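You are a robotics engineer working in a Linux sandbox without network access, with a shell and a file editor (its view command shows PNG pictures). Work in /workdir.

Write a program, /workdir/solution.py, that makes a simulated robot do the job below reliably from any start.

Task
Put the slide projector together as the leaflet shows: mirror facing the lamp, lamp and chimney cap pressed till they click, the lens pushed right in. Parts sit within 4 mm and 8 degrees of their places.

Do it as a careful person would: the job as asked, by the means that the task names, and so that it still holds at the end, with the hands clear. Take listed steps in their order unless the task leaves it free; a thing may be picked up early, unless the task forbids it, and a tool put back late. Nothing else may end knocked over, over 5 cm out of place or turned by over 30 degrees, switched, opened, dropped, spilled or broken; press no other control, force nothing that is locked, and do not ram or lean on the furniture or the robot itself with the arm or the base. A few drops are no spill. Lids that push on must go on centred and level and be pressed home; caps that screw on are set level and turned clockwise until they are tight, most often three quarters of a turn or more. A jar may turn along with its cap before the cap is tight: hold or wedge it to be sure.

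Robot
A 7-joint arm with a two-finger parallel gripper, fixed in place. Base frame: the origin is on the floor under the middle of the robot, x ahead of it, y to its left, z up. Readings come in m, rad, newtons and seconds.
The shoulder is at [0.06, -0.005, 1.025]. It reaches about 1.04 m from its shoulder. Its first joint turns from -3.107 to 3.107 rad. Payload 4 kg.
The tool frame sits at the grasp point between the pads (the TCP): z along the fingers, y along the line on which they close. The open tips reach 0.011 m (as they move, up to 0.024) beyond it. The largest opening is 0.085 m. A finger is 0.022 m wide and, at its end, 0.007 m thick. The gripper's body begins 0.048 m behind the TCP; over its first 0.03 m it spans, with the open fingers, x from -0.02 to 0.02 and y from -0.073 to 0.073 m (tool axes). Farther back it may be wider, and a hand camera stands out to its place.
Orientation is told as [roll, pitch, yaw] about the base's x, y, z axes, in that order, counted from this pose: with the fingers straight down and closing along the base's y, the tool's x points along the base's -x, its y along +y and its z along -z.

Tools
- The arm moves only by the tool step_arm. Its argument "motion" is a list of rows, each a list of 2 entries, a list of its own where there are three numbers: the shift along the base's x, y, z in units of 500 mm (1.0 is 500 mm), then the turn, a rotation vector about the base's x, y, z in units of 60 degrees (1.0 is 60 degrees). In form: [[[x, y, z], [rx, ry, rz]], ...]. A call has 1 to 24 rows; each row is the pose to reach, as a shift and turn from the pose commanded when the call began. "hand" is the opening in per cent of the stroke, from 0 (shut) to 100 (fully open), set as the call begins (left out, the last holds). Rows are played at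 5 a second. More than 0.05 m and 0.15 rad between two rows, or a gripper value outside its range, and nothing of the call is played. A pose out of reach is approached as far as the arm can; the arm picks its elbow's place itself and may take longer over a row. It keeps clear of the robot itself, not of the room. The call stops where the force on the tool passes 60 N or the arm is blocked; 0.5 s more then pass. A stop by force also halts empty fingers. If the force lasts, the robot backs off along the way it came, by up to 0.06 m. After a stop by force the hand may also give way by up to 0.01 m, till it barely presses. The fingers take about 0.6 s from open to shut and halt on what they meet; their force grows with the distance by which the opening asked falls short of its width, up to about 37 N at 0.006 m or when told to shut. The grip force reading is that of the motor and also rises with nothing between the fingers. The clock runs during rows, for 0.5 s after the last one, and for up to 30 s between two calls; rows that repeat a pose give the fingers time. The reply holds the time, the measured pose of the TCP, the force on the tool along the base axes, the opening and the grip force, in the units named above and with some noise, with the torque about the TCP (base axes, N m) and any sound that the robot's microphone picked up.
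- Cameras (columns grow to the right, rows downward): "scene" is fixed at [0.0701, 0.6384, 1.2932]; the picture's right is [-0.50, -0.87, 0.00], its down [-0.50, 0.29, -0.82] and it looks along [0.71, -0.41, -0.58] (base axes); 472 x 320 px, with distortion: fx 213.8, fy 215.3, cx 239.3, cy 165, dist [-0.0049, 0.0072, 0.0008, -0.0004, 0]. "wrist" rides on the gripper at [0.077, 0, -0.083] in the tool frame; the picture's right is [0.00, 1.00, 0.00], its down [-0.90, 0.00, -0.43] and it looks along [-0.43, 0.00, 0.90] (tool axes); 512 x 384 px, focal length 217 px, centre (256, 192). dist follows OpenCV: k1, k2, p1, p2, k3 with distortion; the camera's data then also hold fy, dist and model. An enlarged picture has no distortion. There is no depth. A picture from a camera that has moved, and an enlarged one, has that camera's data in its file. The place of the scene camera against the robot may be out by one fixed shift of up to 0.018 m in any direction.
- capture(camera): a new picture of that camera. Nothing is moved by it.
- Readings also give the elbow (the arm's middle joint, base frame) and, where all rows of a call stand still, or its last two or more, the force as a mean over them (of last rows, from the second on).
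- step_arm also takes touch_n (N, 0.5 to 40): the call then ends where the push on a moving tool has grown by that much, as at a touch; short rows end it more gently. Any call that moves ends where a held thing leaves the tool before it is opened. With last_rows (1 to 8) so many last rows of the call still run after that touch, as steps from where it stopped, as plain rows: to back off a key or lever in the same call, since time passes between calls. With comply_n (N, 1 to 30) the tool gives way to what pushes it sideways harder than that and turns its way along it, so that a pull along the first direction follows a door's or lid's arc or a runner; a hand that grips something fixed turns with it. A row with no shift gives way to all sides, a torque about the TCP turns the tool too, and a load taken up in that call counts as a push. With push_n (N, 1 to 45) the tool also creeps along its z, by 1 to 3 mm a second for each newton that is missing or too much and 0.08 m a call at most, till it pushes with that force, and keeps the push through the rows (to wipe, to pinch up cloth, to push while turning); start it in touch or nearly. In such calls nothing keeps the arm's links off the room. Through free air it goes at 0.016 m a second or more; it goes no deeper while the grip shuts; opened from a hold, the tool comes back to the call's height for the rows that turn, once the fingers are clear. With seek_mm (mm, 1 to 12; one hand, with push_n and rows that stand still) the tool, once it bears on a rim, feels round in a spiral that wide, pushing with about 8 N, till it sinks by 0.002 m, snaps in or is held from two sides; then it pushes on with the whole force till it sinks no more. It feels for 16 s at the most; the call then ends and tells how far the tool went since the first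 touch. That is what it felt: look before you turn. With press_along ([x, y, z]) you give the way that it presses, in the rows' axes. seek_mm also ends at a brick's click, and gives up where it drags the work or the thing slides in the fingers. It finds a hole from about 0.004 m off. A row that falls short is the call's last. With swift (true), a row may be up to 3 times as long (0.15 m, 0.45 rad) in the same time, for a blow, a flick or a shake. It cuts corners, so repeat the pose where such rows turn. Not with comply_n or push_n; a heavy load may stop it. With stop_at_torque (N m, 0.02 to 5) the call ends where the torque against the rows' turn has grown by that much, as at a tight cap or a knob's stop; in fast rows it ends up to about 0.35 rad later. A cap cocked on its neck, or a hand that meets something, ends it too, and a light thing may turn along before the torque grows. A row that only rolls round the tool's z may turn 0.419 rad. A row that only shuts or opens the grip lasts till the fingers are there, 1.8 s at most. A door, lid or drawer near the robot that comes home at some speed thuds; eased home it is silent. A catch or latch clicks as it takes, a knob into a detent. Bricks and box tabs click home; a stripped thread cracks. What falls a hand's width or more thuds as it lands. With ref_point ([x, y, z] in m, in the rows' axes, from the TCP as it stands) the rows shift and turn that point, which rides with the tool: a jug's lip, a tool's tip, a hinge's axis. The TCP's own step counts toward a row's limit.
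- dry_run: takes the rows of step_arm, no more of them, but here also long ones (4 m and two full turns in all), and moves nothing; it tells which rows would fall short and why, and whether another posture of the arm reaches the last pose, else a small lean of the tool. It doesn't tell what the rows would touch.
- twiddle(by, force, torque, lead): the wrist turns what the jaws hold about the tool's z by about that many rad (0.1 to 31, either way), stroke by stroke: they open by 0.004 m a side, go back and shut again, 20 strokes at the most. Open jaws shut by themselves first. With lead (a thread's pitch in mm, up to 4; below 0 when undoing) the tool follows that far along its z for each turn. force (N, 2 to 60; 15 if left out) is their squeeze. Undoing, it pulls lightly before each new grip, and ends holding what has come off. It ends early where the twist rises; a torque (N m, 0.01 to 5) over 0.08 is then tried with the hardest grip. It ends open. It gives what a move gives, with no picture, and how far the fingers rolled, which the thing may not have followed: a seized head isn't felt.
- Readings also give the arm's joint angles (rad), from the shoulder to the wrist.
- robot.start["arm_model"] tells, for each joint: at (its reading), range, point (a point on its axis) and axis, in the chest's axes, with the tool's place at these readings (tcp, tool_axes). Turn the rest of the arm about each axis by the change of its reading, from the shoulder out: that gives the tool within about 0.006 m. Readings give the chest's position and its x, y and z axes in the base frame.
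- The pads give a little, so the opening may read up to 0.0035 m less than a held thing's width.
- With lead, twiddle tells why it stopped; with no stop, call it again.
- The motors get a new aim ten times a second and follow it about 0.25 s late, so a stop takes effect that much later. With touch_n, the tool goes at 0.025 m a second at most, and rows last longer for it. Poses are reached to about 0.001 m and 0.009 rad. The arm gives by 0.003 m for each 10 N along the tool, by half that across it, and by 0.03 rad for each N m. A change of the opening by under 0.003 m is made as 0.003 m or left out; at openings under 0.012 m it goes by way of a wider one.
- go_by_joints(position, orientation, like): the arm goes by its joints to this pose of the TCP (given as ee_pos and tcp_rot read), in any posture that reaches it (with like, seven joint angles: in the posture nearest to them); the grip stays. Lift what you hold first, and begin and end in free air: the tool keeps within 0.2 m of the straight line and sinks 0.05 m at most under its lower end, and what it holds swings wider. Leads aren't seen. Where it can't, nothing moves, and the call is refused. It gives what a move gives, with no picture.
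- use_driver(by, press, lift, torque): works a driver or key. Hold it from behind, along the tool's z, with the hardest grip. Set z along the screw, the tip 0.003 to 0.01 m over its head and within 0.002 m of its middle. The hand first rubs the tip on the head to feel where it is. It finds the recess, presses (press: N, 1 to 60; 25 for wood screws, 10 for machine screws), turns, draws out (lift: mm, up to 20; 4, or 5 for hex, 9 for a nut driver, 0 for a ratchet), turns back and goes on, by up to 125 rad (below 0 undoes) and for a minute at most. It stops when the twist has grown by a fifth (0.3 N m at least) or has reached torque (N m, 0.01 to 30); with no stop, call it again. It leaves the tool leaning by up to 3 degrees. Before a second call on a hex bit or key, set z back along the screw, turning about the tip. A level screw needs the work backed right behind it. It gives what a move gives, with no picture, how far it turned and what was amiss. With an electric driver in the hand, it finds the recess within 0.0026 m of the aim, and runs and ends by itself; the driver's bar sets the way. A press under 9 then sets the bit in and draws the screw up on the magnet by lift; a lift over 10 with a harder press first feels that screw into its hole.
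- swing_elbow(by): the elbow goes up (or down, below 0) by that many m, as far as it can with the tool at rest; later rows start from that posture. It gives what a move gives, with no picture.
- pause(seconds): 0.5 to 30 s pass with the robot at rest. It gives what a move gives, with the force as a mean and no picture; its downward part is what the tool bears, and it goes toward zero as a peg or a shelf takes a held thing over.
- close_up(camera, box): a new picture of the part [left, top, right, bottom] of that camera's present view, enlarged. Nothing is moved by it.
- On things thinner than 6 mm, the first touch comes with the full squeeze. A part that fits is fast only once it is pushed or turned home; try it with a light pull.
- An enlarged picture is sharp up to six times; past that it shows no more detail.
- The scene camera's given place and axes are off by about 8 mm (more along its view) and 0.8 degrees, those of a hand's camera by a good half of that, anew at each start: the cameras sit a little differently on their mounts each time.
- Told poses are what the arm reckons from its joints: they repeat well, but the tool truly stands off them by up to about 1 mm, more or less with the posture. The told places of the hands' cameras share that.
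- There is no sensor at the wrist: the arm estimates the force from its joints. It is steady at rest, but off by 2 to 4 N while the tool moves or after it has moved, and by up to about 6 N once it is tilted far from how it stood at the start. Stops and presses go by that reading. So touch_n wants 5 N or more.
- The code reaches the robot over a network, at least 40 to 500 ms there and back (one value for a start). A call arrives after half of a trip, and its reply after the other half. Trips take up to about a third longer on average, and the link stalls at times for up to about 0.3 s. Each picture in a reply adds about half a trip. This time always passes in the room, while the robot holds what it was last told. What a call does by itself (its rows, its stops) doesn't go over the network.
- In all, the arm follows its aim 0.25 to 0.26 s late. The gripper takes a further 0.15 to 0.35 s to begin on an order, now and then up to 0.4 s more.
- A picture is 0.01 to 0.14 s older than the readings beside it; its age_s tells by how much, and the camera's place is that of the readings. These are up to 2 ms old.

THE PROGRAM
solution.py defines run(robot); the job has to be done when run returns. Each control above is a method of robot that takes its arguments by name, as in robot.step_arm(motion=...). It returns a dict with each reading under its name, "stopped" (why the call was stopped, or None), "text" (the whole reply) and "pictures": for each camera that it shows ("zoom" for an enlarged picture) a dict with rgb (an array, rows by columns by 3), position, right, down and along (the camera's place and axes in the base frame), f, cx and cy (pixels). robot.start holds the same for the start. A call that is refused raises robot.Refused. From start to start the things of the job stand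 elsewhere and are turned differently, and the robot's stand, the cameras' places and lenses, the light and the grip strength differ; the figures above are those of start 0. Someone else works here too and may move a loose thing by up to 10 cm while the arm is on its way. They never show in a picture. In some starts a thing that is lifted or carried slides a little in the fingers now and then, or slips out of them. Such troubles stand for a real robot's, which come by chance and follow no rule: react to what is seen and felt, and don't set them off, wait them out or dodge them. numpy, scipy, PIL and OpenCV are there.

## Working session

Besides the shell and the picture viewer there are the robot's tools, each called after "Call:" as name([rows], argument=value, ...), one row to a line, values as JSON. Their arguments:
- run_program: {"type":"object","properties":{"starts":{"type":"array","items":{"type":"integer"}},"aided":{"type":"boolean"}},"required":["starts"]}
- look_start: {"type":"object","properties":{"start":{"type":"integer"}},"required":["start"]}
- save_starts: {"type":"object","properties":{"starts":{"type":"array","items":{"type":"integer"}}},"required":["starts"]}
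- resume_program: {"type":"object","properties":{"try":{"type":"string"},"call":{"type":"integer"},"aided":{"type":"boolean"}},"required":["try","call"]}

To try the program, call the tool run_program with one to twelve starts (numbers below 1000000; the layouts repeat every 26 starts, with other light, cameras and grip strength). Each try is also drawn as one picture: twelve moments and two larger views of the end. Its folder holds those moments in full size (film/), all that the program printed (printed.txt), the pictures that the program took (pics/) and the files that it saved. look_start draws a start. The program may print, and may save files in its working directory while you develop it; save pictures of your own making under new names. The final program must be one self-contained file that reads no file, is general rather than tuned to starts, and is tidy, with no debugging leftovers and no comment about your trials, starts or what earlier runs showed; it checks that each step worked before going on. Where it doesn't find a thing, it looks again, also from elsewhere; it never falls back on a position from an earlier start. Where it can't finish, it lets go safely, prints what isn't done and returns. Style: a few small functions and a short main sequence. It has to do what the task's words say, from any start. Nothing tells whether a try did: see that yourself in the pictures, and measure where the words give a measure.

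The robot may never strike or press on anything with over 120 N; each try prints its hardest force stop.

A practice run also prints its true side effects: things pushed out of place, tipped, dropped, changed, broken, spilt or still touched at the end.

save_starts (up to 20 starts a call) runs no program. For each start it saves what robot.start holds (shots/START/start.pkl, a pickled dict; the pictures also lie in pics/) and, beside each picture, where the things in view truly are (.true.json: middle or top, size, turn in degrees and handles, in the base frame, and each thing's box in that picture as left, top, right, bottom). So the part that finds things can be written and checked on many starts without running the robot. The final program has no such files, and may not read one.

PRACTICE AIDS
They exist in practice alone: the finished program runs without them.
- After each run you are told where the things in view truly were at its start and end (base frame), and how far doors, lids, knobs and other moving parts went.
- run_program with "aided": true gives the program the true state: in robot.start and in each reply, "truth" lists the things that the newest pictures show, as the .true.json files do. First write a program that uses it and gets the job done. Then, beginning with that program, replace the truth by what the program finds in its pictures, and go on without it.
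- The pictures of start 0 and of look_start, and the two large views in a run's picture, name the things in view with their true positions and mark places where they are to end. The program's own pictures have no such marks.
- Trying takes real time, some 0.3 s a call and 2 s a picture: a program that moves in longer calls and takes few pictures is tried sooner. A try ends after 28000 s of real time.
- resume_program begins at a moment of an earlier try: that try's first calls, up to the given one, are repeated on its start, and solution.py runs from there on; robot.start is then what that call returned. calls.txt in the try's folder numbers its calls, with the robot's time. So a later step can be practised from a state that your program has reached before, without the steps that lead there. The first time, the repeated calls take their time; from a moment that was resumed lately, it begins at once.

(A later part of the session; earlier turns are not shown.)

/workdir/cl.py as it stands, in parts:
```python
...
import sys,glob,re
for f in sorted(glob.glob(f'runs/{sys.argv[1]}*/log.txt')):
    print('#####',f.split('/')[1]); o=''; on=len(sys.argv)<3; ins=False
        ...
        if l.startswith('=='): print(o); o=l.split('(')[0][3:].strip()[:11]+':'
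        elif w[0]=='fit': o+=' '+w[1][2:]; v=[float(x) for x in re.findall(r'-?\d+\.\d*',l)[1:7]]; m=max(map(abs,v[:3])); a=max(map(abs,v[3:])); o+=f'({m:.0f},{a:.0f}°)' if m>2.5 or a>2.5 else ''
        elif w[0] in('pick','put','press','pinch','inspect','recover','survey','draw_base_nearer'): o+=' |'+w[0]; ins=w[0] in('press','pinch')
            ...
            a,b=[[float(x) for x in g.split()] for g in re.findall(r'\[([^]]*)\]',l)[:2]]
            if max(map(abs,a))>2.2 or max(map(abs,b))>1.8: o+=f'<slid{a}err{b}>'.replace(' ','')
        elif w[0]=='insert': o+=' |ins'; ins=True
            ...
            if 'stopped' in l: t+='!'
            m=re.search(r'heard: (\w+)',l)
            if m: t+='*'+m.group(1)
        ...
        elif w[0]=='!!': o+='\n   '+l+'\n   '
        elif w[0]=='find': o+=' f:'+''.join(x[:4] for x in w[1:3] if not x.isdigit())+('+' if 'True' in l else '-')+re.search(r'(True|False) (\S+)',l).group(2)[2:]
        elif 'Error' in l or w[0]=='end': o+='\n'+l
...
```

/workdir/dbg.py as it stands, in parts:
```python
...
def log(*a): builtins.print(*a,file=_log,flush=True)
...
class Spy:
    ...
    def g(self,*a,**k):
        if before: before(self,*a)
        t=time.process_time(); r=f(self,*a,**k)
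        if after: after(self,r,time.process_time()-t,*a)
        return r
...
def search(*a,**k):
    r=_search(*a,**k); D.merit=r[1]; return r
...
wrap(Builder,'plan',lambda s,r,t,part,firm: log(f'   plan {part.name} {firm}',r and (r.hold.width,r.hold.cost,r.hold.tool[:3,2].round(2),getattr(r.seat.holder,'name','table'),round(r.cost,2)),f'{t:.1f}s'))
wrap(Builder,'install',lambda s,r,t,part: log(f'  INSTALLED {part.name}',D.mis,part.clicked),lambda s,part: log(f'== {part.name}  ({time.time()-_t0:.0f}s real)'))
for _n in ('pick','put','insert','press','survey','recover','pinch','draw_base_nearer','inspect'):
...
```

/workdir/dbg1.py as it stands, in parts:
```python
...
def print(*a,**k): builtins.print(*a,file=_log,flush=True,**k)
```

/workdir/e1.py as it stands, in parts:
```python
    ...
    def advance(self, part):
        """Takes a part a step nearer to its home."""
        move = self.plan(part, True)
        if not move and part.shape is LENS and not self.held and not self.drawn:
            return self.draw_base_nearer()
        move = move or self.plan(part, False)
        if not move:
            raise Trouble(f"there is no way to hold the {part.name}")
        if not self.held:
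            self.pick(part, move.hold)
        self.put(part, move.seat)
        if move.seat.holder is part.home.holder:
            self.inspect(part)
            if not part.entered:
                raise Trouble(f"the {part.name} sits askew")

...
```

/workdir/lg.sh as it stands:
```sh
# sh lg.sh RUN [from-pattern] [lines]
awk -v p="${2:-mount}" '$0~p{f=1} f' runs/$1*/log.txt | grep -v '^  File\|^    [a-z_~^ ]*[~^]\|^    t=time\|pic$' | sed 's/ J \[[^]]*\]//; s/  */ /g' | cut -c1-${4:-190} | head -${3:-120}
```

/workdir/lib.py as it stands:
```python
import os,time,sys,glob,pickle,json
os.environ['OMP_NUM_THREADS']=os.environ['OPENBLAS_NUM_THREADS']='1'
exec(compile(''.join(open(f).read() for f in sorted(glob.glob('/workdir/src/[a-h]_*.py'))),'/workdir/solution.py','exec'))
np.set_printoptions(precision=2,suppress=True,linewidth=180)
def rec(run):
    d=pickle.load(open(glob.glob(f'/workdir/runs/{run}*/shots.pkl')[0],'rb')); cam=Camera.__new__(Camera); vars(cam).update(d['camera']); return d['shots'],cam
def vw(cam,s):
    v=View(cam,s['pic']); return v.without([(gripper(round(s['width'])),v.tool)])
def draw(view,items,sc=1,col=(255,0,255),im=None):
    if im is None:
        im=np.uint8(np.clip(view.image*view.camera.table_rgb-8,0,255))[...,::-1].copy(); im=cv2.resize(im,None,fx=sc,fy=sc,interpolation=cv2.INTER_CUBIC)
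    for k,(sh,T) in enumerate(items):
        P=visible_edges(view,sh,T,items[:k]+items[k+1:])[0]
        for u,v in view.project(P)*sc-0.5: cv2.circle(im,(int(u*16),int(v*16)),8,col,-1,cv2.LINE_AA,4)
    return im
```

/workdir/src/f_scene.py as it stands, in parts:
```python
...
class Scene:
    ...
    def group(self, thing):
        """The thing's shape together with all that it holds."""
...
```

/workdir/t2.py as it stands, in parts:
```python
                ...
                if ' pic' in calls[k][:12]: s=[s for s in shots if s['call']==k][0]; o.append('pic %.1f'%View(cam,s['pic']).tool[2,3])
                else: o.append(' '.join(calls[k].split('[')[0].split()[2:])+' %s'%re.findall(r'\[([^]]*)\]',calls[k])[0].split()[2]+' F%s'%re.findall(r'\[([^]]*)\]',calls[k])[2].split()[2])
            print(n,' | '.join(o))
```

Call:
run_program(starts=[1,3,5,6,7,8,9,10,11,18,19,22], aided=true)

```text
start 1: the program ran to its end; ended at 229 s after 112 calls; force stops 0; side effects: none; picture: runs/026_start1/film.png
truly, at the start (base frame, m): projector base middle [0.676, 0.098, 0.782], turned 21.0 degrees; lamp mirror middle [0.496, 0.372, 0.779], turned -88.0 degrees; condenser lens middle [0.494, 0.41, 0.779], turned -88.0 degrees; heat filter middle [0.498, 0.296, 0.779], turned -88.0 degrees; condenser lens middle [0.497, 0.334, 0.779], turned -88.0 degrees; lamp hood middle [0.837, 0.453, 0.785], turned -104.0 degrees; slide carrier middle [0.612, -0.06, 0.773], turned -68.0 degrees; mountain slide middle [0.639, -0.098, 0.769], turned -68.0 degrees; mountain slide middle [0.653, -0.133, 0.769], turned -68.0 degrees; projection lens middle [0.674, -0.187, 0.781], turned -68.0 degrees; projector lamp middle [0.64, 0.228, 0.752], turned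 83.0 degrees; chimney cap middle [0.814, -0.126, 0.751], turned 76.0 degrees; optics block middle [0.497, 0.338, 0.75], turned -88.0 degrees
truly, at the end (base frame, m): projector base middle [0.676, 0.098, 0.782], turned 21.0 degrees; lamp mirror middle [0.495, 0.372, 0.779], turned -88.0 degrees; condenser lens middle [0.494, 0.41, 0.779], turned -88.0 degrees; heat filter middle [0.498, 0.297, 0.779], turned -88.0 degrees; condenser lens middle [0.497, 0.334, 0.779], turned -88.0 degrees; lamp hood middle [0.837, 0.453, 0.785], turned -104.0 degrees; slide carrier middle [0.612, -0.06, 0.773], turned -68.0 degrees; mountain slide middle [0.639, -0.098, 0.769], turned -68.0 degrees; mountain slide middle [0.653, -0.133, 0.769], turned -68.0 degrees; projection lens middle [0.674, -0.187, 0.781], turned -68.0 degrees; projector lamp middle [0.614, 0.074, 0.784], turned 96.0 degrees; chimney cap middle [0.814, -0.126, 0.751], turned 76.0 degrees; optics block middle [0.497, 0.339, 0.75], turned -88.0 degrees
Trouble: the arm stopped: stopped in row 4: the held thing left the tool; the commanded pose is now the measured one
Trouble: there is no way to hold the mirror
Trouble: there is no way to hold the mirror
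Trouble: there is no way to hold the mirror
Trouble: there is no way to hold the mirror
Trouble: there is no way to hold the mirror
CRASH  try: _run(Spy(robot))
         ~~~~^^^^^^^^^^^^
  File "solution.py", line 1422, in run
    builder.persist(builder.install, part)
    ~~~~~~~~~~~~~~~^^^^^^^^^^^^^^^^^^^^^^^
  File "solution.py", line 1415, in persist
    raise Trouble("it failed too often")
<run_path>.Trouble: it failed too often

start 3: the program ran to its end; ended at 488 s after 251 calls; force stops 0; side effects: sp carrier is still touched; picture: runs/026_start3/film.png
truly, at the start (base frame, m): projector base middle [0.623, -0.015, 0.782], turned 171.0 degrees; lamp mirror middle [0.526, 0.35, 0.779], turned -111.0 degrees; condenser lens middle [0.54, 0.386, 0.779], turned -111.0 degrees; heat filter middle [0.498, 0.279, 0.779], turned -111.0 degrees; condenser lens middle [0.512, 0.315, 0.779], turned -111.0 degrees; lamp hood middle [0.764, 0.2, 0.785], turned -97.0 degrees; slide carrier middle [0.576, -0.171, 0.773], turned -105.0 degrees; mountain slide middle [0.575, -0.217, 0.769], turned -105.0 degrees; mountain slide middle [0.565, -0.254, 0.769], turned -105.0 degrees; projection lens middle [0.549, -0.309, 0.781], turned -105.0 degrees; projector lamp middle [0.584, 0.161, 0.753], turned -46.0 degrees; chimney cap middle [0.702, -0.259, 0.751], turned -30.0 degrees; slide block middle [0.567, -0.246, 0.754], turned -105.0 degrees; projector leaflet middle [0.939, -0.036, 0.873], turned -89.0 degrees
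truly, at the end (base frame, m): projector base middle [0.623, -0.015, 0.782], turned 171.0 degrees; condenser lens middle [0.598, -0.012, 0.783], turned 171.0 degrees; lamp hood middle [0.66, -0.021, 0.809], turned 171.0 degrees; slide carrier middle [0.576, -0.17, 0.773], turned -105.0 degrees; mountain slide middle [0.575, -0.217, 0.769], turned -105.0 degrees; mountain slide middle [0.565, -0.253, 0.769], turned -105.0 degrees; projection lens middle [0.549, -0.309, 0.781], turned -105.0 degrees; chimney cap middle [0.689, -0.025, 0.858], turned 48.0 degrees; slide block middle [0.567, -0.246, 0.754], turned -105.0 degrees; projector leaflet middle [0.939, -0.036, 0.873], turned -89.0 degrees
Trouble: the arm stopped: stopped in row 2: the force on the tool changed by as much as was asked; the commanded pose now lies on the row's line, as far along as the tool got
Trouble: the arm stopped: stopped in row 2: the force on the tool changed by as much as was asked; the commanded pose now lies on the row's line, as far along as the tool got
Trouble: the arm stopped: stopped in row 3: the force on the tool changed by as much as was asked; the commanded pose now lies on the row's line, as far along as the tool got
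Trouble: the arm stopped: stopped in row 2: the force on the tool changed by as much as was asked; the commanded pose now lies on the row's line, as far along as the tool got
Trouble: the arm stopped: stopped in row 2: the force on the tool changed by as much as was asked; the commanded pose now lies on the row's line, as far along as the tool got
Trouble: the arm stopped: stopped in row 2: the force on the tool changed by as much as was asked; the commanded pose now lies on the row's line, as far along as the tool got
CRASH  try: _run(Spy(robot))
         ~~~~^^^^^^^^^^^^
  File "solution.py", line 1422, in run
    builder.persist(builder.install, part)
    ~~~~~~~~~~~~~~~^^^^^^^^^^^^^^^^^^^^^^^
  File "solution.py", line 1415, in persist
    raise Trouble("it failed too often")
<run_path>.Trouble: it failed too often

start 5: the program ran to its end; ended at 611 s after 294 calls; force stops 0; side effects: none; picture: runs/026_start5/film.png
truly, at the start (base frame, m): projector base middle [0.591, -0.012, 0.782], turned 10.0 degrees; lamp mirror middle [0.431, 0.354, 0.779], turned -87.0 degrees; condenser lens middle [0.429, 0.392, 0.779], turned -87.0 degrees; heat filter middle [0.436, 0.278, 0.779], turned -87.0 degrees; condenser lens middle [0.433, 0.316, 0.779], turned -87.0 degrees; lamp hood middle [0.651, 0.403, 0.785], turned -1.0 degrees; slide carrier middle [0.48, -0.203, 0.773], turned -90.0 degrees; mountain slide middle [0.491, -0.249, 0.769], turned -90.0 degrees; mountain slide middle [0.491, -0.287, 0.769], turned -90.0 degrees; projection lens middle [0.49, -0.344, 0.781], turned -90.0 degrees; projector lamp middle [0.551, 0.27, 0.753], turned 65.0 degrees; chimney cap middle [0.706, -0.163, 0.751], turned -97.0 degrees; slide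 block middle [0.491, -0.278, 0.754], turned -90.0 degrees
truly, at the end (base frame, m): projector base middle [0.591, -0.013, 0.782], turned 10.0 degrees; heat filter middle [0.59, -0.012, 0.784], turned 11.0 degrees; condenser lens middle [0.617, -0.007, 0.784], turned 10.0 degrees; lamp hood middle [0.554, -0.019, 0.809], turned 10.0 degrees; slide carrier middle [0.661, -0.031, 0.777], turned 11.0 degrees; mountain slide middle [0.655, 0.0, 0.794], turned 11.0 degrees; mountain slide middle [0.667, -0.06, 0.794], turned 11.0 degrees; projection lens middle [0.703, 0.008, 0.793], turned 10.0 degrees; chimney cap middle [0.525, -0.025, 0.858], turned -24.0 degrees; slide block middle [0.491, -0.279, 0.754], turned -90.0 degrees
Trouble: the arm stopped: stopped in row 2: the force on the tool changed by as much as was asked; the commanded pose now lies on the row's line, as far along as the tool got
Trouble: the arm stopped: stopped in row 2: the force on the tool changed by as much as was asked; the commanded pose now lies on the row's line, as far along as the tool got
Trouble: the arm stopped: stopped in row 2: the force on the tool changed by as much as was asked; the commanded pose now lies on the row's line, as far along as the tool got
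Trouble: the arm stopped: stopped in row 2: the force on the tool changed by as much as was asked; the commanded pose now lies on the row's line, as far along as the tool got

start 6: the program ran to its end; ended at 309 s after 144 calls; force stops 0; side effects: none; picture: runs/026_start6/film.png
truly, at the start (base frame, m): projector base middle [0.613, 0.039, 0.782], turned 123.0 degrees; lamp mirror middle [0.452, 0.335, 0.779], turned -100.0 degrees; condenser lens middle [0.458, 0.372, 0.779], turned -100.0 degrees; heat filter middle [0.439, 0.26, 0.779], turned -100.0 degrees; condenser lens middle [0.445, 0.297, 0.779], turned -100.0 degrees; lamp hood middle [0.85, 0.333, 0.785], turned -126.0 degrees; slide carrier middle [0.468, -0.208, 0.773], turned -85.0 degrees; mountain slide middle [0.483, -0.252, 0.769], turned -85.0 degrees; mountain slide middle [0.487, -0.29, 0.769], turned -85.0 degrees; projection lens middle [0.492, -0.347, 0.781], turned -85.0 degrees; projector lamp middle [0.617, 0.276, 0.753], turned 153.0 degrees; chimney cap middle [0.619, -0.253, 0.751], turned 138.0 degrees; optics block middle [0.446, 0.301, 0.75], turned -100.0 degrees
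truly, at the end (base frame, m): projector base middle [0.613, 0.039, 0.782], turned 123.0 degrees; lamp mirror middle [0.667, -0.046, 0.784], turned 123.0 degrees; condenser lens middle [0.629, 0.013, 0.784], turned 123.0 degrees; heat filter middle [0.438, 0.26, 0.779], turned -100.0 degrees; condenser lens middle [0.445, 0.297, 0.779], turned -100.0 degrees; lamp hood middle [0.85, 0.333, 0.785], turned -126.0 degrees; slide carrier middle [0.468, -0.208, 0.773], turned -85.0 degrees; mountain slide middle [0.483, -0.252, 0.769], turned -85.0 degrees; mountain slide middle [0.487, -0.29, 0.769], turned -85.0 degrees; projection lens middle [0.492, -0.347, 0.781], turned -85.0 degrees; projector lamp middle [0.649, -0.017, 0.784], turned -129.0 degrees; chimney cap middle [0.619, -0.253, 0.751], turned 138.0 degrees; optics block middle [0.446, 0.301, 0.75], turned -100.0 degrees
Trouble: the arm stopped: stopped in row 5: the held thing left the tool; the commanded pose is now the measured one
Trouble: the front condenser is not in sight
Trouble: the front condenser is not in sight
Trouble: the front condenser is not in sight
Trouble: the front condenser is not in sight
Trouble: the front condenser is not in sight
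CRASH  try: _run(Spy(robot))
         ~~~~^^^^^^^^^^^^
  File "solution.py", line 1422, in run
    builder.persist(builder.install, part)
    ~~~~~~~~~~~~~~~^^^^^^^^^^^^^^^^^^^^^^^
  File "solution.py", line 1415, in persist
    raise Trouble("it failed too often")
<run_path>.Trouble: it failed too often

start 7: the program ran to its end; ended at 643 s after 334 calls; force stops 0; side effects: sp carrier is still touched; picture: runs/026_start7/film.png
truly, at the start (base frame, m): projector base middle [0.577, 0.026, 0.782], turned -89.0 degrees; lamp mirror middle [0.521, 0.454, 0.779], turned -99.0 degrees; condenser lens middle [0.527, 0.492, 0.779], turned -99.0 degrees; heat filter middle [0.508, 0.379, 0.779], turned -99.0 degrees; condenser lens middle [0.514, 0.417, 0.779], turned -99.0 degrees; lamp hood middle [0.743, 0.182, 0.785], turned -20.0 degrees; slide carrier middle [0.537, -0.18, 0.773], turned -80.0 degrees; mountain slide middle [0.555, -0.223, 0.769], turned -80.0 degrees; mountain slide middle [0.562, -0.261, 0.769], turned -80.0 degrees; projection lens middle [0.572, -0.317, 0.781], turned -80.0 degrees; projector lamp middle [0.715, 0.316, 0.753], turned -155.0 degrees; chimney cap middle [0.716, -0.105, 0.751], turned 88.0 degrees; slide block middle [0.56, -0.252, 0.754], turned -80.0 degrees
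truly, at the end (base frame, m): projector base middle [0.577, 0.026, 0.782], turned -89.0 degrees; lamp hood middle [0.576, 0.063, 0.809], turned -89.0 degrees; slide carrier middle [0.537, -0.18, 0.773], turned -80.0 degrees; mountain slide middle [0.555, -0.223, 0.769], turned -80.0 degrees; mountain slide middle [0.562, -0.26, 0.769], turned -80.0 degrees; projection lens middle [0.572, -0.317, 0.781], turned -80.0 degrees; chimney cap middle [0.576, 0.092, 0.858], turned -111.0 degrees; slide block middle [0.56, -0.252, 0.754], turned -80.0 degrees
Trouble: the arm stopped: stopped in row 5: the held thing left the tool; the commanded pose is now the measured one
Trouble: the arm stopped: stopped in row 4: the held thing left the tool; the commanded pose is now the measured one
Trouble: the chimney cap is not where it was
Trouble: the arm stopped: stopped in row 2: the force on the tool changed by as much as was asked; the commanded pose now lies on the row's line, as far along as the tool got
Trouble: the arm stopped: stopped in row 2: the force on the tool changed by as much as was asked; the commanded pose now lies on the row's line, as far along as the tool got
Trouble: the arm stopped: stopped in row 2: the force on the tool changed by as much as was asked; the commanded pose now lies on the row's line, as far along as the tool got
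Trouble: the arm stopped: stopped in row 2: the force on the tool changed by as much as was asked; the commanded pose now lies on the row's line, as far along as the tool got
Trouble: the arm stopped: stopped in row 2: the force on the tool changed by as much as was asked; the commanded pose now lies on the row's line, as far along as the tool got
Trouble: the arm stopped: stopped in row 3: the force on the tool changed by as much as was asked; the commanded pose now lies on the row's line, as far along as the tool got
CRASH  try: _run(Spy(robot))
         ~~~~^^^^^^^^^^^^
  File "solution.py", line 1422, in run
    builder.persist(builder.install, part)
    ~~~~~~~~~~~~~~~^^^^^^^^^^^^^^^^^^^^^^^
  File "solution.py", line 1415, in persist
    raise Trouble("it failed too often")
<run_path>.Trouble: it failed too often

start 8: the program ran to its end; ended at 515 s after 256 calls; force stops 0; side effects: sp carrier is still touched; picture: runs/026_start8/film.png
truly, at the start (base frame, m): projector base middle [0.713, 0.076, 0.782], turned -98.0 degrees; lamp mirror middle [0.571, 0.328, 0.779], turned -91.0 degrees; condenser lens middle [0.571, 0.366, 0.779], turned -91.0 degrees; heat filter middle [0.57, 0.252, 0.779], turned -91.0 degrees; condenser lens middle [0.57, 0.29, 0.779], turned -91.0 degrees; lamp hood middle [0.803, 0.343, 0.785], turned 52.0 degrees; slide carrier middle [0.579, -0.311, 0.773], turned -74.0 degrees; mountain slide middle [0.602, -0.352, 0.769], turned -74.0 degrees; mountain slide middle [0.613, -0.388, 0.769], turned -74.0 degrees; projection lens middle [0.629, -0.443, 0.781], turned -74.0 degrees; projector lamp middle [0.578, -0.017, 0.753], turned 134.0 degrees; chimney cap middle [0.741, -0.147, 0.751], turned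 -141.0 degrees; slide block middle [0.61, -0.38, 0.754], turned -74.0 degrees
truly, at the end (base frame, m): projector base middle [0.713, 0.076, 0.782], turned -98.0 degrees; condenser lens middle [0.709, 0.05, 0.784], turned -98.0 degrees; lamp hood middle [0.719, 0.113, 0.809], turned -98.0 degrees; slide carrier middle [0.579, -0.311, 0.773], turned -74.0 degrees; mountain slide middle [0.602, -0.351, 0.769], turned -74.0 degrees; mountain slide middle [0.613, -0.388, 0.769], turned -74.0 degrees; projection lens middle [0.629, -0.443, 0.781], turned -74.0 degrees; slide block middle [0.611, -0.38, 0.754], turned -74.0 degrees; projector leaflet middle [0.986, -0.136, 0.873], turned -105.0 degrees
Trouble: the arm stopped: stopped in row 2: the force on the tool changed by as much as was asked; the commanded pose now lies on the row's line, as far along as the tool got
Trouble: the arm stopped: stopped in row 2: the force on the tool changed by as much as was asked; the commanded pose now lies on the row's line, as far along as the tool got
Trouble: the arm stopped: stopped in row 2: the force on the tool changed by as much as was asked; the commanded pose now lies on the row's line, as far along as the tool got
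Trouble: the arm stopped: stopped in row 2: the force on the tool changed by as much as was asked; the commanded pose now lies on the row's line, as far along as the tool got
Trouble: the arm stopped: stopped in row 3: the force on the tool changed by as much as was asked; the commanded pose now lies on the row's line, as far along as the tool got
Trouble: the arm stopped: stopped in row 2: the force on the tool changed by as much as was asked; the commanded pose now lies on the row's line, as far along as the tool got
CRASH  try: _run(Spy(robot))
         ~~~~^^^^^^^^^^^^
  File "solution.py", line 1422, in run
    builder.persist(builder.install, part)
    ~~~~~~~~~~~~~~~^^^^^^^^^^^^^^^^^^^^^^^
  File "solution.py", line 1415, in persist
    raise Trouble("it failed too often")
<run_path>.Trouble: it failed too often

start 9: the program ran to its end; ended at 698 s after 319 calls; force stops 0; side effects: none; picture: runs/026_start9/film.png
truly, at the start (base frame, m): projector base middle [0.685, 0.089, 0.782], turned -166.0 degrees; lamp mirror middle [0.639, 0.383, 0.779], turned -113.0 degrees; condenser lens middle [0.654, 0.418, 0.779], turned -113.0 degrees; heat filter middle [0.609, 0.313, 0.779], turned -113.0 degrees; condenser lens middle [0.624, 0.348, 0.779], turned -113.0 degrees; lamp hood middle [0.828, 0.483, 0.785], turned -149.0 degrees; slide carrier middle [0.593, -0.118, 0.773], turned -78.0 degrees; mountain slide middle [0.613, -0.16, 0.769], turned -78.0 degrees; mountain slide middle [0.621, -0.197, 0.769], turned -78.0 degrees; projection lens middle [0.633, -0.254, 0.781], turned -78.0 degrees; projector lamp middle [0.51, 0.41, 0.752], turned 175.0 degrees; chimney cap middle [0.793, -0.038, 0.751], turned 103.0 degrees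; optics block middle [0.626, 0.352, 0.75], turned -113.0 degrees; slide block middle [0.619, -0.189, 0.754], turned -78.0 degrees
truly, at the end (base frame, m): projector base middle [0.688, 0.091, 0.782], turned -167.0 degrees; lamp hood middle [0.724, 0.099, 0.809], turned -167.0 degrees; slide carrier middle [0.617, 0.106, 0.777], turned -168.0 degrees; mountain slide middle [0.623, 0.076, 0.794], turned -168.0 degrees; mountain slide middle [0.611, 0.135, 0.794], turned -168.0 degrees; projection lens middle [0.576, 0.065, 0.793], turned -167.0 degrees; chimney cap middle [0.752, 0.105, 0.858], turned -154.0 degrees; slide block middle [0.62, -0.189, 0.754], turned -78.0 degrees
Trouble: the arm stopped: stopped in row 2: the force on the tool changed by as much as was asked; the commanded pose now lies on the row's line, as far along as the tool got
Trouble: the arm stopped: stopped in row 2: the force on the tool changed by as much as was asked; the commanded pose now lies on the row's line, as far along as the tool got
Trouble: the arm stopped: stopped in row 2: the force on the tool changed by as much as was asked; the commanded pose now lies on the row's line, as far along as the tool got
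Trouble: the arm stopped: stopped in row 3: the force on the tool changed by as much as was asked; the commanded pose now lies on the row's line, as far along as the tool got
Trouble: the arm stopped: stopped in row 2: the force on the tool changed by as much as was asked; the commanded pose now lies on the row's line, as far along as the tool got

start 10: the program ran to its end; ended at 181 s after 84 calls; force stops 0; side effects: none; picture: runs/026_start10/film.png
truly, at the start (base frame, m): projector base middle [0.529, 0.168, 0.782], turned -107.0 degrees; lamp mirror middle [0.564, 0.51, 0.779], turned -89.0 degrees; condenser lens middle [0.563, 0.548, 0.779], turned -89.0 degrees; heat filter middle [0.565, 0.434, 0.779], turned -89.0 degrees; condenser lens middle [0.565, 0.472, 0.779], turned -89.0 degrees; lamp hood middle [0.804, 0.481, 0.785], turned -4.0 degrees; slide carrier middle [0.619, -0.065, 0.773], turned -54.0 degrees; mountain slide middle [0.655, -0.096, 0.769], turned -54.0 degrees; mountain slide middle [0.677, -0.126, 0.769], turned -54.0 degrees; projection lens middle [0.711, -0.172, 0.781], turned -54.0 degrees; projector lamp middle [0.497, 0.372, 0.753], turned -14.0 degrees; chimney cap middle [0.687, 0.132, 0.751], turned 100.0 degrees; optics block middle [0.565, 0.476, 0.75], turned -89.0 degrees
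truly, at the end (base frame, m): projector base middle [0.529, 0.168, 0.782], turned -107.0 degrees; lamp mirror middle [0.564, 0.51, 0.779], turned -89.0 degrees; condenser lens middle [0.563, 0.548, 0.779], turned -89.0 degrees; heat filter middle [0.565, 0.434, 0.779], turned -89.0 degrees; condenser lens middle [0.565, 0.472, 0.779], turned -89.0 degrees; lamp hood middle [0.804, 0.481, 0.785], turned -4.0 degrees; slide carrier middle [0.619, -0.065, 0.773], turned -54.0 degrees; mountain slide middle [0.655, -0.096, 0.769], turned -54.0 degrees; mountain slide middle [0.677, -0.126, 0.769], turned -54.0 degrees; projection lens middle [0.711, -0.172, 0.781], turned -54.0 degrees; projector lamp middle [0.478, 0.315, 0.753], turned 165.0 degrees; chimney cap middle [0.687, 0.132, 0.751], turned 100.0 degrees; optics block middle [0.565, 0.476, 0.75], turned -89.0 degrees
Trouble: the lamp is not where it was
Trouble: there is no way to hold the lamp
Trouble: there is no way to hold the lamp
Trouble: there is no way to hold the lamp
Trouble: there is no way to hold the lamp
Trouble: there is no way to hold the lamp
CRASH  try: _run(Spy(robot))
         ~~~~^^^^^^^^^^^^
  File "solution.py", line 1422, in run
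    builder.persist(builder.install, part)
    ~~~~~~~~~~~~~~~^^^^^^^^^^^^^^^^^^^^^^^
  File "solution.py", line 1415, in persist
    raise Trouble("it failed too often")
<run_path>.Trouble: it failed too often

start 11: the program ran to its end; ended at 706 s after 338 calls; force stops 0; side effects: none; picture: runs/026_start11/film.png
truly, at the start (base frame, m): projector base middle [0.674, -0.033, 0.782], turned 152.0 degrees; lamp mirror middle [0.625, 0.255, 0.779], turned -93.0 degrees; condenser lens middle [0.627, 0.293, 0.779], turned -93.0 degrees; heat filter middle [0.622, 0.179, 0.779], turned -93.0 degrees; condenser lens middle [0.623, 0.217, 0.779], turned -93.0 degrees; lamp hood middle [0.837, 0.359, 0.785], turned 69.0 degrees; slide carrier middle [0.573, -0.208, 0.773], turned -71.0 degrees; mountain slide middle [0.598, -0.247, 0.769], turned -71.0 degrees; mountain slide middle [0.611, -0.283, 0.769], turned -71.0 degrees; projection lens middle [0.63, -0.337, 0.781], turned -71.0 degrees; projector lamp middle [0.744, 0.169, 0.753], turned 76.0 degrees; chimney cap middle [0.795, -0.231, 0.751], turned -75.0 degrees; slide block middle [0.608, -0.275, 0.754], turned -71.0 degrees
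truly, at the end (base frame, m): projector base middle [0.621, 0.034, 0.782], turned 152.0 degrees; condenser lens middle [0.598, 0.045, 0.784], turned 152.0 degrees; lamp hood middle [0.654, 0.016, 0.809], turned 152.0 degrees; slide carrier middle [0.577, 0.093, 0.777], turned 152.0 degrees; mountain slide middle [0.563, 0.066, 0.794], turned 152.0 degrees; mountain slide middle [0.592, 0.12, 0.794], turned 152.0 degrees; projection lens middle [0.521, 0.088, 0.793], turned 152.0 degrees; chimney cap middle [0.68, 0.002, 0.858], turned -6.0 degrees; optics block middle [0.623, 0.221, 0.75], turned -93.0 degrees
Trouble: the base is not where it was
Trouble: the arm stopped: stopped in row 2: the force on the tool changed by as much as was asked; the commanded pose now lies on the row's line, as far along as the tool got
Trouble: the arm stopped: stopped in row 2: the force on the tool changed by as much as was asked; the commanded pose now lies on the row's line, as far along as the tool got
Trouble: the arm stopped: stopped in row 2: the force on the tool changed by as much as was asked; the commanded pose now lies on the row's line, as far along as the tool got
Trouble: the arm stopped: stopped in row 2: the force on the tool changed by as much as was asked; the commanded pose now lies on the row's line, as far along as the tool got

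start 18: the program ran to its end; ended at 733 s after 316 calls; force stops 0; side effects: sp carrier is still touched; picture: runs/026_start18/film.png
truly, at the start (base frame, m): projector base middle [0.624, 0.086, 0.782], turned 128.0 degrees; lamp mirror middle [0.661, 0.393, 0.779], turned -84.0 degrees; condenser lens middle [0.657, 0.43, 0.779], turned -84.0 degrees; heat filter middle [0.669, 0.317, 0.779], turned -84.0 degrees; condenser lens middle [0.665, 0.355, 0.779], turned -84.0 degrees; lamp hood middle [0.953, 0.366, 0.785], turned -22.0 degrees; slide carrier middle [0.569, -0.112, 0.773], turned -93.0 degrees; mountain slide middle [0.578, -0.158, 0.769], turned -93.0 degrees; mountain slide middle [0.576, -0.196, 0.769], turned -93.0 degrees; projection lens middle [0.573, -0.253, 0.781], turned -93.0 degrees; projector lamp middle [0.564, 0.275, 0.753], turned -48.0 degrees; chimney cap middle [0.799, 0.053, 0.751], turned 170.0 degrees; optics block middle [0.665, 0.359, 0.75], turned -84.0 degrees
truly, at the end (base frame, m): projector base middle [0.624, 0.086, 0.782], turned 128.0 degrees; condenser lens middle [0.608, 0.106, 0.784], turned 128.0 degrees; lamp hood middle [0.647, 0.057, 0.809], turned 128.0 degrees; slide carrier middle [0.569, -0.112, 0.773], turned -93.0 degrees; mountain slide middle [0.578, -0.157, 0.769], turned -93.0 degrees; mountain slide middle [0.576, -0.195, 0.769], turned -93.0 degrees; projection lens middle [0.573, -0.253, 0.781], turned -93.0 degrees; chimney cap middle [0.665, 0.033, 0.858], turned -176.0 degrees; slide block middle [0.576, -0.187, 0.754], turned -93.0 degrees
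Trouble: the lamp lies the other way round
Trouble: the arm stopped: stopped in row 2: the force on the tool changed by as much as was asked; the commanded pose now lies on the row's line, as far along as the tool got
Trouble: the arm stopped: stopped in row 2: the force on the tool changed by as much as was asked; the commanded pose now lies on the row's line, as far along as the tool got
Trouble: the arm stopped: stopped in row 2: the force on the tool changed by as much as was asked; the commanded pose now lies on the row's line, as far along as the tool got
Trouble: the arm stopped: stopped in row 2: the force on the tool changed by as much as was asked; the commanded pose now lies on the row's line, as far along as the tool got
Trouble: the arm stopped: stopped in row 2: the force on the tool changed by as much as was asked; the commanded pose now lies on the row's line, as far along as the tool got
Trouble: the arm stopped: stopped in row 2: the force on the tool changed by as much as was asked; the commanded pose now lies on the row's line, as far along as the tool got
CRASH  try: _run(Spy(robot))
         ~~~~^^^^^^^^^^^^
  File "solution.py", line 1422, in run
    builder.persist(builder.install, part)
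    ~~~~~~~~~~~~~~~^^^^^^^^^^^^^^^^^^^^^^^
  File "solution.py", line 1415, in persist
    raise Trouble("it failed too often")
<run_path>.Trouble: it failed too often

start 19: the program ran to its end; ended at 598 s after 276 calls; force stops 0; side effects: sp carrier is still touched; picture: runs/026_start19/film.png
truly, at the start (base frame, m): projector base middle [0.674, 0.064, 0.782], turned -61.0 degrees; lamp mirror middle [0.534, 0.36, 0.779], turned -92.0 degrees; condenser lens middle [0.535, 0.398, 0.779], turned -92.0 degrees; heat filter middle [0.532, 0.284, 0.779], turned -92.0 degrees; condenser lens middle [0.533, 0.322, 0.779], turned -92.0 degrees; lamp hood middle [0.883, 0.309, 0.785], turned 172.0 degrees; slide carrier middle [0.593, -0.169, 0.773], turned -69.0 degrees; mountain slide middle [0.62, -0.208, 0.769], turned -69.0 degrees; mountain slide middle [0.633, -0.243, 0.769], turned -69.0 degrees; projection lens middle [0.654, -0.297, 0.781], turned -69.0 degrees; projector lamp middle [0.703, 0.283, 0.752], turned -157.0 degrees; chimney cap middle [0.826, -0.119, 0.751], turned 95.0 degrees; optics block middle [0.533, 0.326, 0.75], turned -92.0 degrees
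truly, at the end (base frame, m): projector base middle [0.674, 0.064, 0.782], turned -61.0 degrees; lamp hood middle [0.657, 0.096, 0.809], turned -61.0 degrees; slide carrier middle [0.594, -0.169, 0.773], turned -69.0 degrees; mountain slide middle [0.62, -0.207, 0.769], turned -69.0 degrees; mountain slide middle [0.633, -0.243, 0.769], turned -69.0 degrees; projection lens middle [0.654, -0.297, 0.781], turned -69.0 degrees; chimney cap middle [0.643, 0.122, 0.858], turned 0.0 degrees; slide block middle [0.63, -0.235, 0.754], turned -69.0 degrees
Trouble: the arm stopped: stopped in row 2: the force on the tool changed by as much as was asked; the commanded pose now lies on the row's line, as far along as the tool got
Trouble: the arm stopped: stopped in row 2: the force on the tool changed by as much as was asked; the commanded pose now lies on the row's line, as far along as the tool got
Trouble: the arm stopped: stopped in row 2: the force on the tool changed by as much as was asked; the commanded pose now lies on the row's line, as far along as the tool got
Trouble: the arm stopped: stopped in row 3: the force on the tool changed by as much as was asked; the commanded pose now lies on the row's line, as far along as the tool got
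Trouble: the arm stopped: stopped in row 3: the force on the tool changed by as much as was asked; the commanded pose now lies on the row's line, as far along as the tool got
Trouble: the arm stopped: stopped in row 2: the force on the tool changed by as much as was asked; the commanded pose now lies on the row's line, as far along as the tool got
CRASH  try: _run(Spy(robot))
         ~~~~^^^^^^^^^^^^
  File "solution.py", line 1422, in run
    builder.persist(builder.install, part)
    ~~~~~~~~~~~~~~~^^^^^^^^^^^^^^^^^^^^^^^
  File "solution.py", line 1415, in persist
    raise Trouble("it failed too often")
<run_path>.Trouble: it failed too often

start 22: the program ran to its end; ended at 783 s after 381 calls; force stops 0; side effects: none; picture: runs/026_start22/film.png
truly, at the start (base frame, m): projector base middle [0.705, 0.034, 0.782], turned 12.0 degrees; lamp mirror middle [0.652, 0.371, 0.779], turned -69.0 degrees; condenser lens middle [0.639, 0.406, 0.779], turned -69.0 degrees; heat filter middle [0.679, 0.3, 0.779], turned -69.0 degrees; condenser lens middle [0.666, 0.335, 0.779], turned -69.0 degrees; lamp hood middle [0.843, 0.287, 0.785], turned -134.0 degrees; slide carrier middle [0.647, -0.19, 0.773], turned -81.0 degrees; mountain slide middle [0.665, -0.233, 0.769], turned -81.0 degrees; mountain slide middle [0.67, -0.271, 0.769], turned -81.0 degrees; projection lens middle [0.679, -0.327, 0.781], turned -81.0 degrees; projector lamp middle [0.712, 0.146, 0.753], turned -103.0 degrees; chimney cap middle [0.793, -0.163, 0.751], turned 170.0 degrees; optics block middle [0.664, 0.339, 0.75], turned -69.0 degrees
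truly, at the end (base frame, m): projector base middle [0.674, 0.032, 0.782], turned 12.0 degrees; lamp hood middle [0.639, 0.024, 0.809], turned 12.0 degrees; slide carrier middle [0.746, 0.016, 0.777], turned 12.0 degrees; mountain slide middle [0.739, 0.046, 0.794], turned 12.0 degrees; mountain slide middle [0.752, -0.014, 0.794], turned -168.0 degrees; projection lens middle [0.788, 0.056, 0.793], turned 12.0 degrees; chimney cap middle [0.61, 0.018, 0.858], turned 61.0 degrees; optics block middle [0.664, 0.339, 0.75], turned -69.0 degrees
Trouble: the arm stopped: stopped in row 5: the held thing left the tool; the commanded pose is now the measured one
Trouble: the fingers cannot get at the base
Trouble: the fingers cannot get at the base
Trouble: the fingers cannot get at the base
Trouble: the fingers cannot get at the base
Trouble: the fingers cannot get at the base
Trouble: the fingers cannot get at the base
CRASH  try: _run(Spy(robot))
         ~~~~^^^^^^^^^^^^
  File "solution.py", line 1422, in run
    builder.persist(builder.install, part)
    ~~~~~~~~~~~~~~~^^^^^^^^^^^^^^^^^^^^^^^
  File "solution.py", line 1415, in persist
    raise Trouble("it failed too often")
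<run_path>.Trouble: it failed too often
```

```bash
cd /workdir; sh lg.sh 026_start3 "== slide carrier" 22 150 | grep -v "seen base\|block\| base$"; for s in 1 6 7 22; do echo "--- $s"; grep -B9 "TROUBLE.*held thing" runs/026_start$s/log.txt | grep -v "seen\|fit \|pic$" | sed 's/ J \[[^]]*\]//; s/  */ /g' | cut -c1-110; done
```

```text
== slide carrier (514s real)
 plan slide carrier True (24, 0.0, array([ 0., 0., -1.]), 'base', np.float64(0.0)) 0.1s
 pick
 #151 320.7s 6 [ 577. -171.7 907.5] [ 0. -0. -105.] F [ 0.3 -1.4 -1.4] w 60.8
 fit 0.62 [-0. -0. -0. -0.1 0.1 0.1] 255 slide carrier
 seen slide carrier err [ 1.3 -0. -0.5] yaw -0.4 tilt 0.2/0 0.2s
 #153 323.6s 2 hand=44.5 [ 577.4 -171.3 907.2] [ -0. -0. -105.] F [ 0.3 -1.6 -1.4] w 37.6
 #154 327.1s 3 touch_n=14 [ 577.1 -170.7 839.7] [ -0. -0. -105.] F [-0.6 -2.9 0.4] w 37.6
 fit 0.63 [ 0. 0.1 0. 0.3 -0. -0.1] 255 slide carrier
 seen slide carrier err [ 1.5 -0. -0.5] yaw -0.5 tilt 0.1/0 0.2s
 #156 329.7s 3 touch_n=10 [ 577.6 -170.8 824.5] [ -0. -0. -105.] F [-0.3 -1.3 1.3] w 37.6 stopped in row 2: the force on the tool changed by as much a
 !! TROUBLE the arm stopped: stopped in row 2: the force on the tool changed by as much as was asked; the commanded pose now lies on the row's line, a
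 recover
 #157 331.2s 5 [ 577.7 -170. 953.2] [ -0. -0. -106.] F [-2.2 -2.1 -2.3] w 37.6
--- 1
 #48 128.4s 3 touch_n=10 [495.7 372.5 819.7] [ 0. 0. 92.] F [-0.5 -0.1 -0.3] w 63.7
 #49 130.5s 2 hand=0.0 [495.7 372.5 819.9] [ 0. 0. 92.] F [-0.2 -0.4 -0.6] w 50.0
 #50 132.2s 5 [495.7 372.8 843.5] [ 0. 0. 92.] F [ 0.3 -0.8 -1.3] w 50.0
 /pick 
 put
 #51 134.1s 19 [499.7 356.4 925.8] [-0. -0. 98.] F [ 0.4 -0.5 -0.9] w 0.0 stopped in row 4: the held thing lef
 !! TROUBLE the arm stopped: stopped in row 4: the held thing left the tool; the commanded pose is now the mea
--- 6
 #79 189.3s 2 touch_n=14 [444.4 297.1 849.8] [ 0. 0. -100.] F [-0.1 -0.9 0.8] w 64.0
 #81 192.3s 3 touch_n=10 [444.5 296.9 819.8] [ 0. 0. -100.] F [ 0.2 -0.7 -0.3] w 64.0
 #82 194.3s 2 hand=0.0 [444.6 296.9 819.9] [ 0. 0. -100.] F [-0.1 0. 0.5] w 50.1
 #83 195.8s 5 [444.8 296.4 844.3] [ 0. 0. -100.] F [-1.3 0. -0.3] w 21.6 stopped in row 5: the held thing left
 !! TROUBLE the arm stopped: stopped in row 5: the held thing left the tool; the commanded pose is now the mea
--- 7
 #41 106.6s 3 touch_n=10 [494.7 255.9 767. ] [ -0. -30. -64.] F [ 0.3 -1.2 0.8] w 38.4
 #42 108.0s 2 hand=0.0 [494.8 256. 767.3] [ -0. -30. -64.] F [ 0.4 -1. 1. ] w 24.8
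 #43 109.5s 5 [495. 255.8 791.4] [ -0. -30. -64.] F [-0.1 -1.3 -1.6] w 24.8
 /pick 
 put
 #44 111.2s 17 [496.7 251. 878.5] [ 3. -31. -72.] F [-0.8 -1. -0.3] w 0.0 stopped in row 5: the held thing lef
 !! TROUBLE the arm stopped: stopped in row 5: the held thing left the tool; the commanded pose is now the mea
--
 #158 321.0s 3 touch_n=10 [714.7 193.4 836.3] [ 0. -0. -110.] F [0.9 0.2 1.2] w 54.1
 #159 322.4s 2 hand=0.0 [714.3 192.4 836.1] [ 0. -0. -110.] F [ 0.7 -1.4 2.8] w 42.1
 #160 323.9s 5 [714.8 192.6 860.3] [ 0. -0. -110.] F [ 0.5 0.1 -2.3] w 42.1
 /pick 
 put
 #161 325.8s 13 [695.6 179.2 940.1] [ 0. 0. -119.] F [ 1.2 -0.5 -0.1] w 0.0 stopped in row 4: the held thing l
 !! TROUBLE the arm stopped: stopped in row 4: the held thing left the tool; the commanded pose is now the mea
--- 22
 #112 258.9s 2 touch_n=14 [666.3 335. 850.4] [ -0. 0. 111.] F [-0.3 -2.5 -0.4] w 63.6
 #114 261.7s 3 touch_n=10 [666.2 335.1 820.2] [ -0. 0. 111.] F [ 0.4 -2.5 -1.6] w 63.6
 #115 263.9s 2 hand=0.0 [666.3 335.1 820.6] [ -0. 0. 111.] F [ 0.5 -2.6 -1.4] w 50.0
 #116 265.8s 5 [666.3 335. 844.4] [ -0. 0. 111.] F [-0.8 -2. -1.3] w 34.4 stopped in row 5: the held thing lef
 !! TROUBLE the arm stopped: stopped in row 5: the held thing left the tool; the commanded pose is now the mea
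```

```bash
cd /workdir; python3 - <<'E'
from cr import *
import cv2
shots,cam=rec('026_start3')
ims=[]
for run,c in (('026_start3',155),('026_start3',152)):
    s=[s for s in shots if s['call']==c][0]; ims.append(s['pic']['rgb'][...,::-1])
shots,cam=rec('026_start5'); ims.append(shots[-1]['pic']['rgb'][...,::-1])
cv2.imwrite('m1.png',np.uint8(255*(np.hstack(ims)/255)**0.7))
E
```

```text
(no output)
```

View /workdir/m1.png

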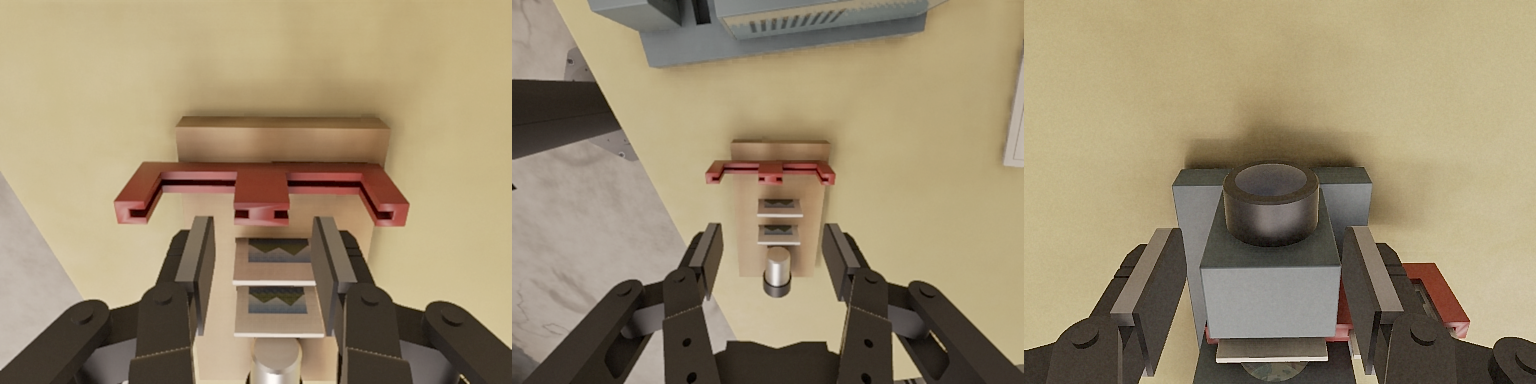

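```bash
cd /workdir; cat > cm.py <<'E'
# very compact per-part log: python3 cm.py RUNGLOB [part]
import sys,glob,re
for f in sorted(glob.glob(f'runs/{sys.argv[1]}*/log.txt')):
    out=[]; o=''; ins=False; lows=[]
    for l in open(f):
        l=l.strip(); w=l.split()
        if not w: continue
        if l.startswith('=='): out.append(o); o=' '.join(x[:4] for x in l.split('(')[0][3:].split())+':'
        elif w[0]=='fit':
            v=[float(x) for x in re.findall(r'-?\d+\.\d*',l)[1:7]]; m=max(map(abs,v[:3])); a=max(map(abs,v[3:])); n=l.split(']')[1].split()
            if (float(w[1])<0.3 or m>3.5 or a>3.5) and not (n[1]=='lamp' and float(w[1])<0.3 and 'pick' in last): o+=f' {n[1][:4]}{w[1][1:]}({m:.0f},{a:.0f}°)'
        elif w[0] in('press','pinch','draw_base_nearer'): o+=' |'+w[0][:5]; ins=True; last=w[0]
        elif w[0] in('pick','put','inspect'): last=w[0]; ins=False
        elif w[0]=='hold':
            a,b=[[float(x) for x in g.split()] for g in re.findall(r'\[([^]]*)\]',l)[:2]]
            if max(map(abs,a))>3 or max(map(abs,b))>2.5: o+=f'<slid{a}err{b}>'.replace(' ','')
        elif w[0]=='insert': o+=' '; ins=True
        elif w[0]=='/insert': ins=False
        elif w[0]=='plan' and 'base' not in l and 'hood' not in l[18:] and 'carrier' not in l[20:]: o+=' PLAN'+('-' if 'None' in l else '>')
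        elif w[0][0]=='#' and w[1]!='pic':
            if ins and 'seek' in l: o+='S'
            elif ins and 'push_n' in l: o+=re.search(r'push_n=(\d)',l).group(1).replace('6','')
            m=re.search(r'heard: (\w+)',l)
            if m: o+='*' if m.group(1)=='snap' else '*'+m.group(1)
        elif w[0]=='INSTALLED':
            v=[float(x) for x in re.findall(r'-?\d+\.\d*',l)[:3]]
            if v[0]>1.5 or abs(v[1])>1.5 or v[2]>2.5: o+=str(v).replace(' ','')
        elif w[0]=='!!': o+=' !!'+l[11:].replace('the arm stopped: stopped in row','row').replace('the force on the tool changed','touch;').split(';')[0][:45]+'!!'
        elif w[0]=='find' and ('False' in l or float(re.search(r'(True|False) (\S+)',l).group(2))<0.2): o+=' f:'+''.join(x[:4] for x in w[1:3] if not x.isdigit())+('+' if 'True' in l else '-')+re.search(r'(True|False) (\S+)',l).group(2)[1:]
        elif 'Error' in l: o+=' '+l
        elif w[0]=='end': o+=' END '+w[1]
    out.append(o); res=[]
    for o in out:
        if o and (len(sys.argv)<3 or sys.argv[2] in o[:10]) and not o.strip().endswith(':') and (not res or o!=res[-1]): res.append(o.strip())
    print('##',f.split('/')[1][4:],' '.join(res))
E
python3 cm.py 026 | sed 's/slid carr: !!row .: touch!!//g; s/  */ /g'
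```

```text
## start1 lamp: lamp.36(9,0°) lamp.36(8,0°) 123*[1.3,-1.8,0.3] mirr: !!row 4: the held thing left the tool!! mirr: PLAN- PLAN- !!there is no way to hold the mirror!! mirr: PLAN- PLAN- !!there is no way to hold the mirror!! !!it failed too often!! END 352s
## start10 lamp: lamp.31(8,0°) lamp.32(7,0°) !!the lamp is not where it was!! f:lamp-.01 lamp: PLAN- PLAN- !!there is no way to hold the lamp!! lamp: PLAN- PLAN- !!there is no way to hold the lamp!! !!it failed too often!! END 295s
## start11 lamp: PLAN> base.09(0,0°) !!the base is not where it was!! f:base-.04 lamp: PLAN> lamp.40(9,0°) lamp.40(9,0°) lamp.38(9,1°) lamp.38(8,1°) 12*[0.6,-2.9,0.5] heat filt: heat.64(5,0°)<slid[0.9,-0.6,4.2]err[-0.5,0.6,1.0]> heat.65(6,0°)<slid[1.3,-0.1,4.6]err[-1.0,0.0,0.9]> 12 hood: 12 chim cap: * slid carr: 123 firs slid: 11[0.6,1.7,0.8] seco slid: S seco.57(5,3°) lens: END 942s
## start18 lamp: PLAN> lamp.53(9,4°) !!the lamp lies the other way round!! lamp: PLAN> lamp.56(4,1°) lamp.35(8,1°) chim.38(6,0°) lamp.35(8,2°) slid.50(4,0°)<slid[0.3,-1.2,0.2]err[-2.8,1.0,2.7]><slid[0.6,-1.5,0.6]err[-2.6,1.3,1.6]> 123*[0.9,-3.2,0.8] mirr: chim.50(6,0°) rear cond: S[0.6,-1.8,1.7] heat filt: heat.51(11,1°)<slid[-1.3,-1.0,11.6]err[-0.8,0.2,-0.6]> heat.56(12,1°)<slid[-2.0,-1.4,11.1]err[-0.5,0.7,0.9]> 1 |press hood: PLAN> hood.63(10,5°)<slid[-7.7,-1.2,2.1]err[0.2,0.8,0.5]> hood.61(10,5°)<slid[-7.4,-1.3,1.9]err[0.2,0.9,0.4]> chim cap: 123* !!it failed too often!! END 857s
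## start19 lamp: PLAN> lamp.41(9,1°) lamp.41(8,0°) lamp.35(12,1°) lamp.34(8,1°) 12*[0.4,-2.1,0.4] heat filt: 1[0.6,2.2,0.3] hood: 12 chim cap: 123* !!it failed too often!! END 737s
## start22 lamp: PLAN> lamp.40(10,1°) lamp.40(8,0°)<slid[-0.2,-0.9,-0.4]err[-2.4,0.5,2.9]> lamp.49(5,0°) lamp.37(12,0°) lamp.38(8,1°) lamp.60(4,1°)<slid[-1.5,-0.0,0.7]err[-2.3,-0.1,2.7]> lamp.60(4,1°) 12*[1.0,-4.4,0.6] mirr: mirr.75(6,1°)<slid[-0.7,-0.2,4.8]err[-0.8,0.2,0.6]> mirr.66(5,2°)<slid[-1.1,-0.2,5.4]err[1.0,-0.3,-0.7]> 123 rear cond:<slid[-1.4,0.1,5.8]err[1.3,-0.2,-4.0]><slid[-1.2,-0.4,5.4]err[2.0,0.2,-4.4]> S123 |press fron cond: !!row 5: the held thing left the tool!! f:froncond+.18 fron cond:<slid[-0.4,-0.3,-3.7]err[-0.6,0.2,1.7]><slid[0.0,-0.1,-4.2]err[-0.5,0.0,1.8]> [0.3,-1.6,0.6] heat filt: S12 hood: PLAN> 12 chim cap: S123* chim.66(6,4°)[7.3,-1.0,2.1] slid carr: PLAN- base.22(2,0°) base.25(1,0°) base.25(0,0°) 1 firs slid: [0.3,1.7,0.9] seco slid: base.26(0,0°) base.27(0,0°) 11 base.29(0,0°) |press base.28(1,0°) seco.72(4,1°) seco.72(4,1°) lens: PLAN- |draw_ |pinch !!the fingers cannot get at the base!! lens: |pinch !!the fingers cannot get at the base!! lens: |pinch !!the fingers cannot get at the base!! f:base+.19 lens: |pinch !!the fingers cannot get at the base!! lens: |pinch !!the fingers cannot get at the base!! !!it failed too often!! END 1034s
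## start3 lamp: lamp.36(7,1°) lamp.37(7,1°) 12* rear cond: S heat filt: 12 heat.69(1,4°)[1.5,-1.0,3.6] chim cap: 12* !!it failed too often!! END 653s
## start5 lamp: lamp.35(7,0°) 12* rear cond: S heat filt: S chim cap: * f:optibloc+.17 lens: END 788s
## start6 lamp: lamp.42(8,1°) lamp.42(7,0°) 12*[0.5,-2.1,0.8] fron cond: !!row 5: the held thing left the tool!! f:froncond-.03 f:froncond-.03 !!the front condenser is not in sight!! f:froncond-.01 f:froncond-.01 !!the front condenser is not in sight!! f:froncond-.02 f:froncond-.02 !!the front condenser is not in sight!! f:froncond-.01 f:froncond-.01 !!the front condenser is not in sight!! f:froncond-.02 f:froncond-.02 !!the front condenser is not in sight!! !!it failed too often!! END 490s
## start7 lamp: PLAN> lamp.39(9,2°) lamp.39(8,1°) lamp.35(10,0°) lamp.35(7,1°) lamp.30(6,1°) !!row 5: the held thing left the tool!! lamp: lamp.35(8,0°) lamp.35(7,1°) 12*[0.4,-2.0,0.2] heat filt: 12[1.5,1.9,1.5] hood: !!row 4: the held thing left the tool!! chim cap: chim.00(0,0°) !!the chimney cap is not where it was!! f:chimcap-.00 chim cap: 123* !!it failed too often!! END 775s
## start8 lamp: lamp.37(6,0°) lamp.37(6,0°) lamp.32(6,0°) 12* heat filt: 12[0.7,1.7,0.3] chim cap: 123* !!it failed too often!! END 654s
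## start9 lamp: lamp.33(9,4°) lamp.33(8,1°) 123*[1.1,-1.9,0.7] heat filt: 1 chim cap: 12* slid carr: 1 firs slid: [0.7,1.6,1.7] lens: S END 880s
```

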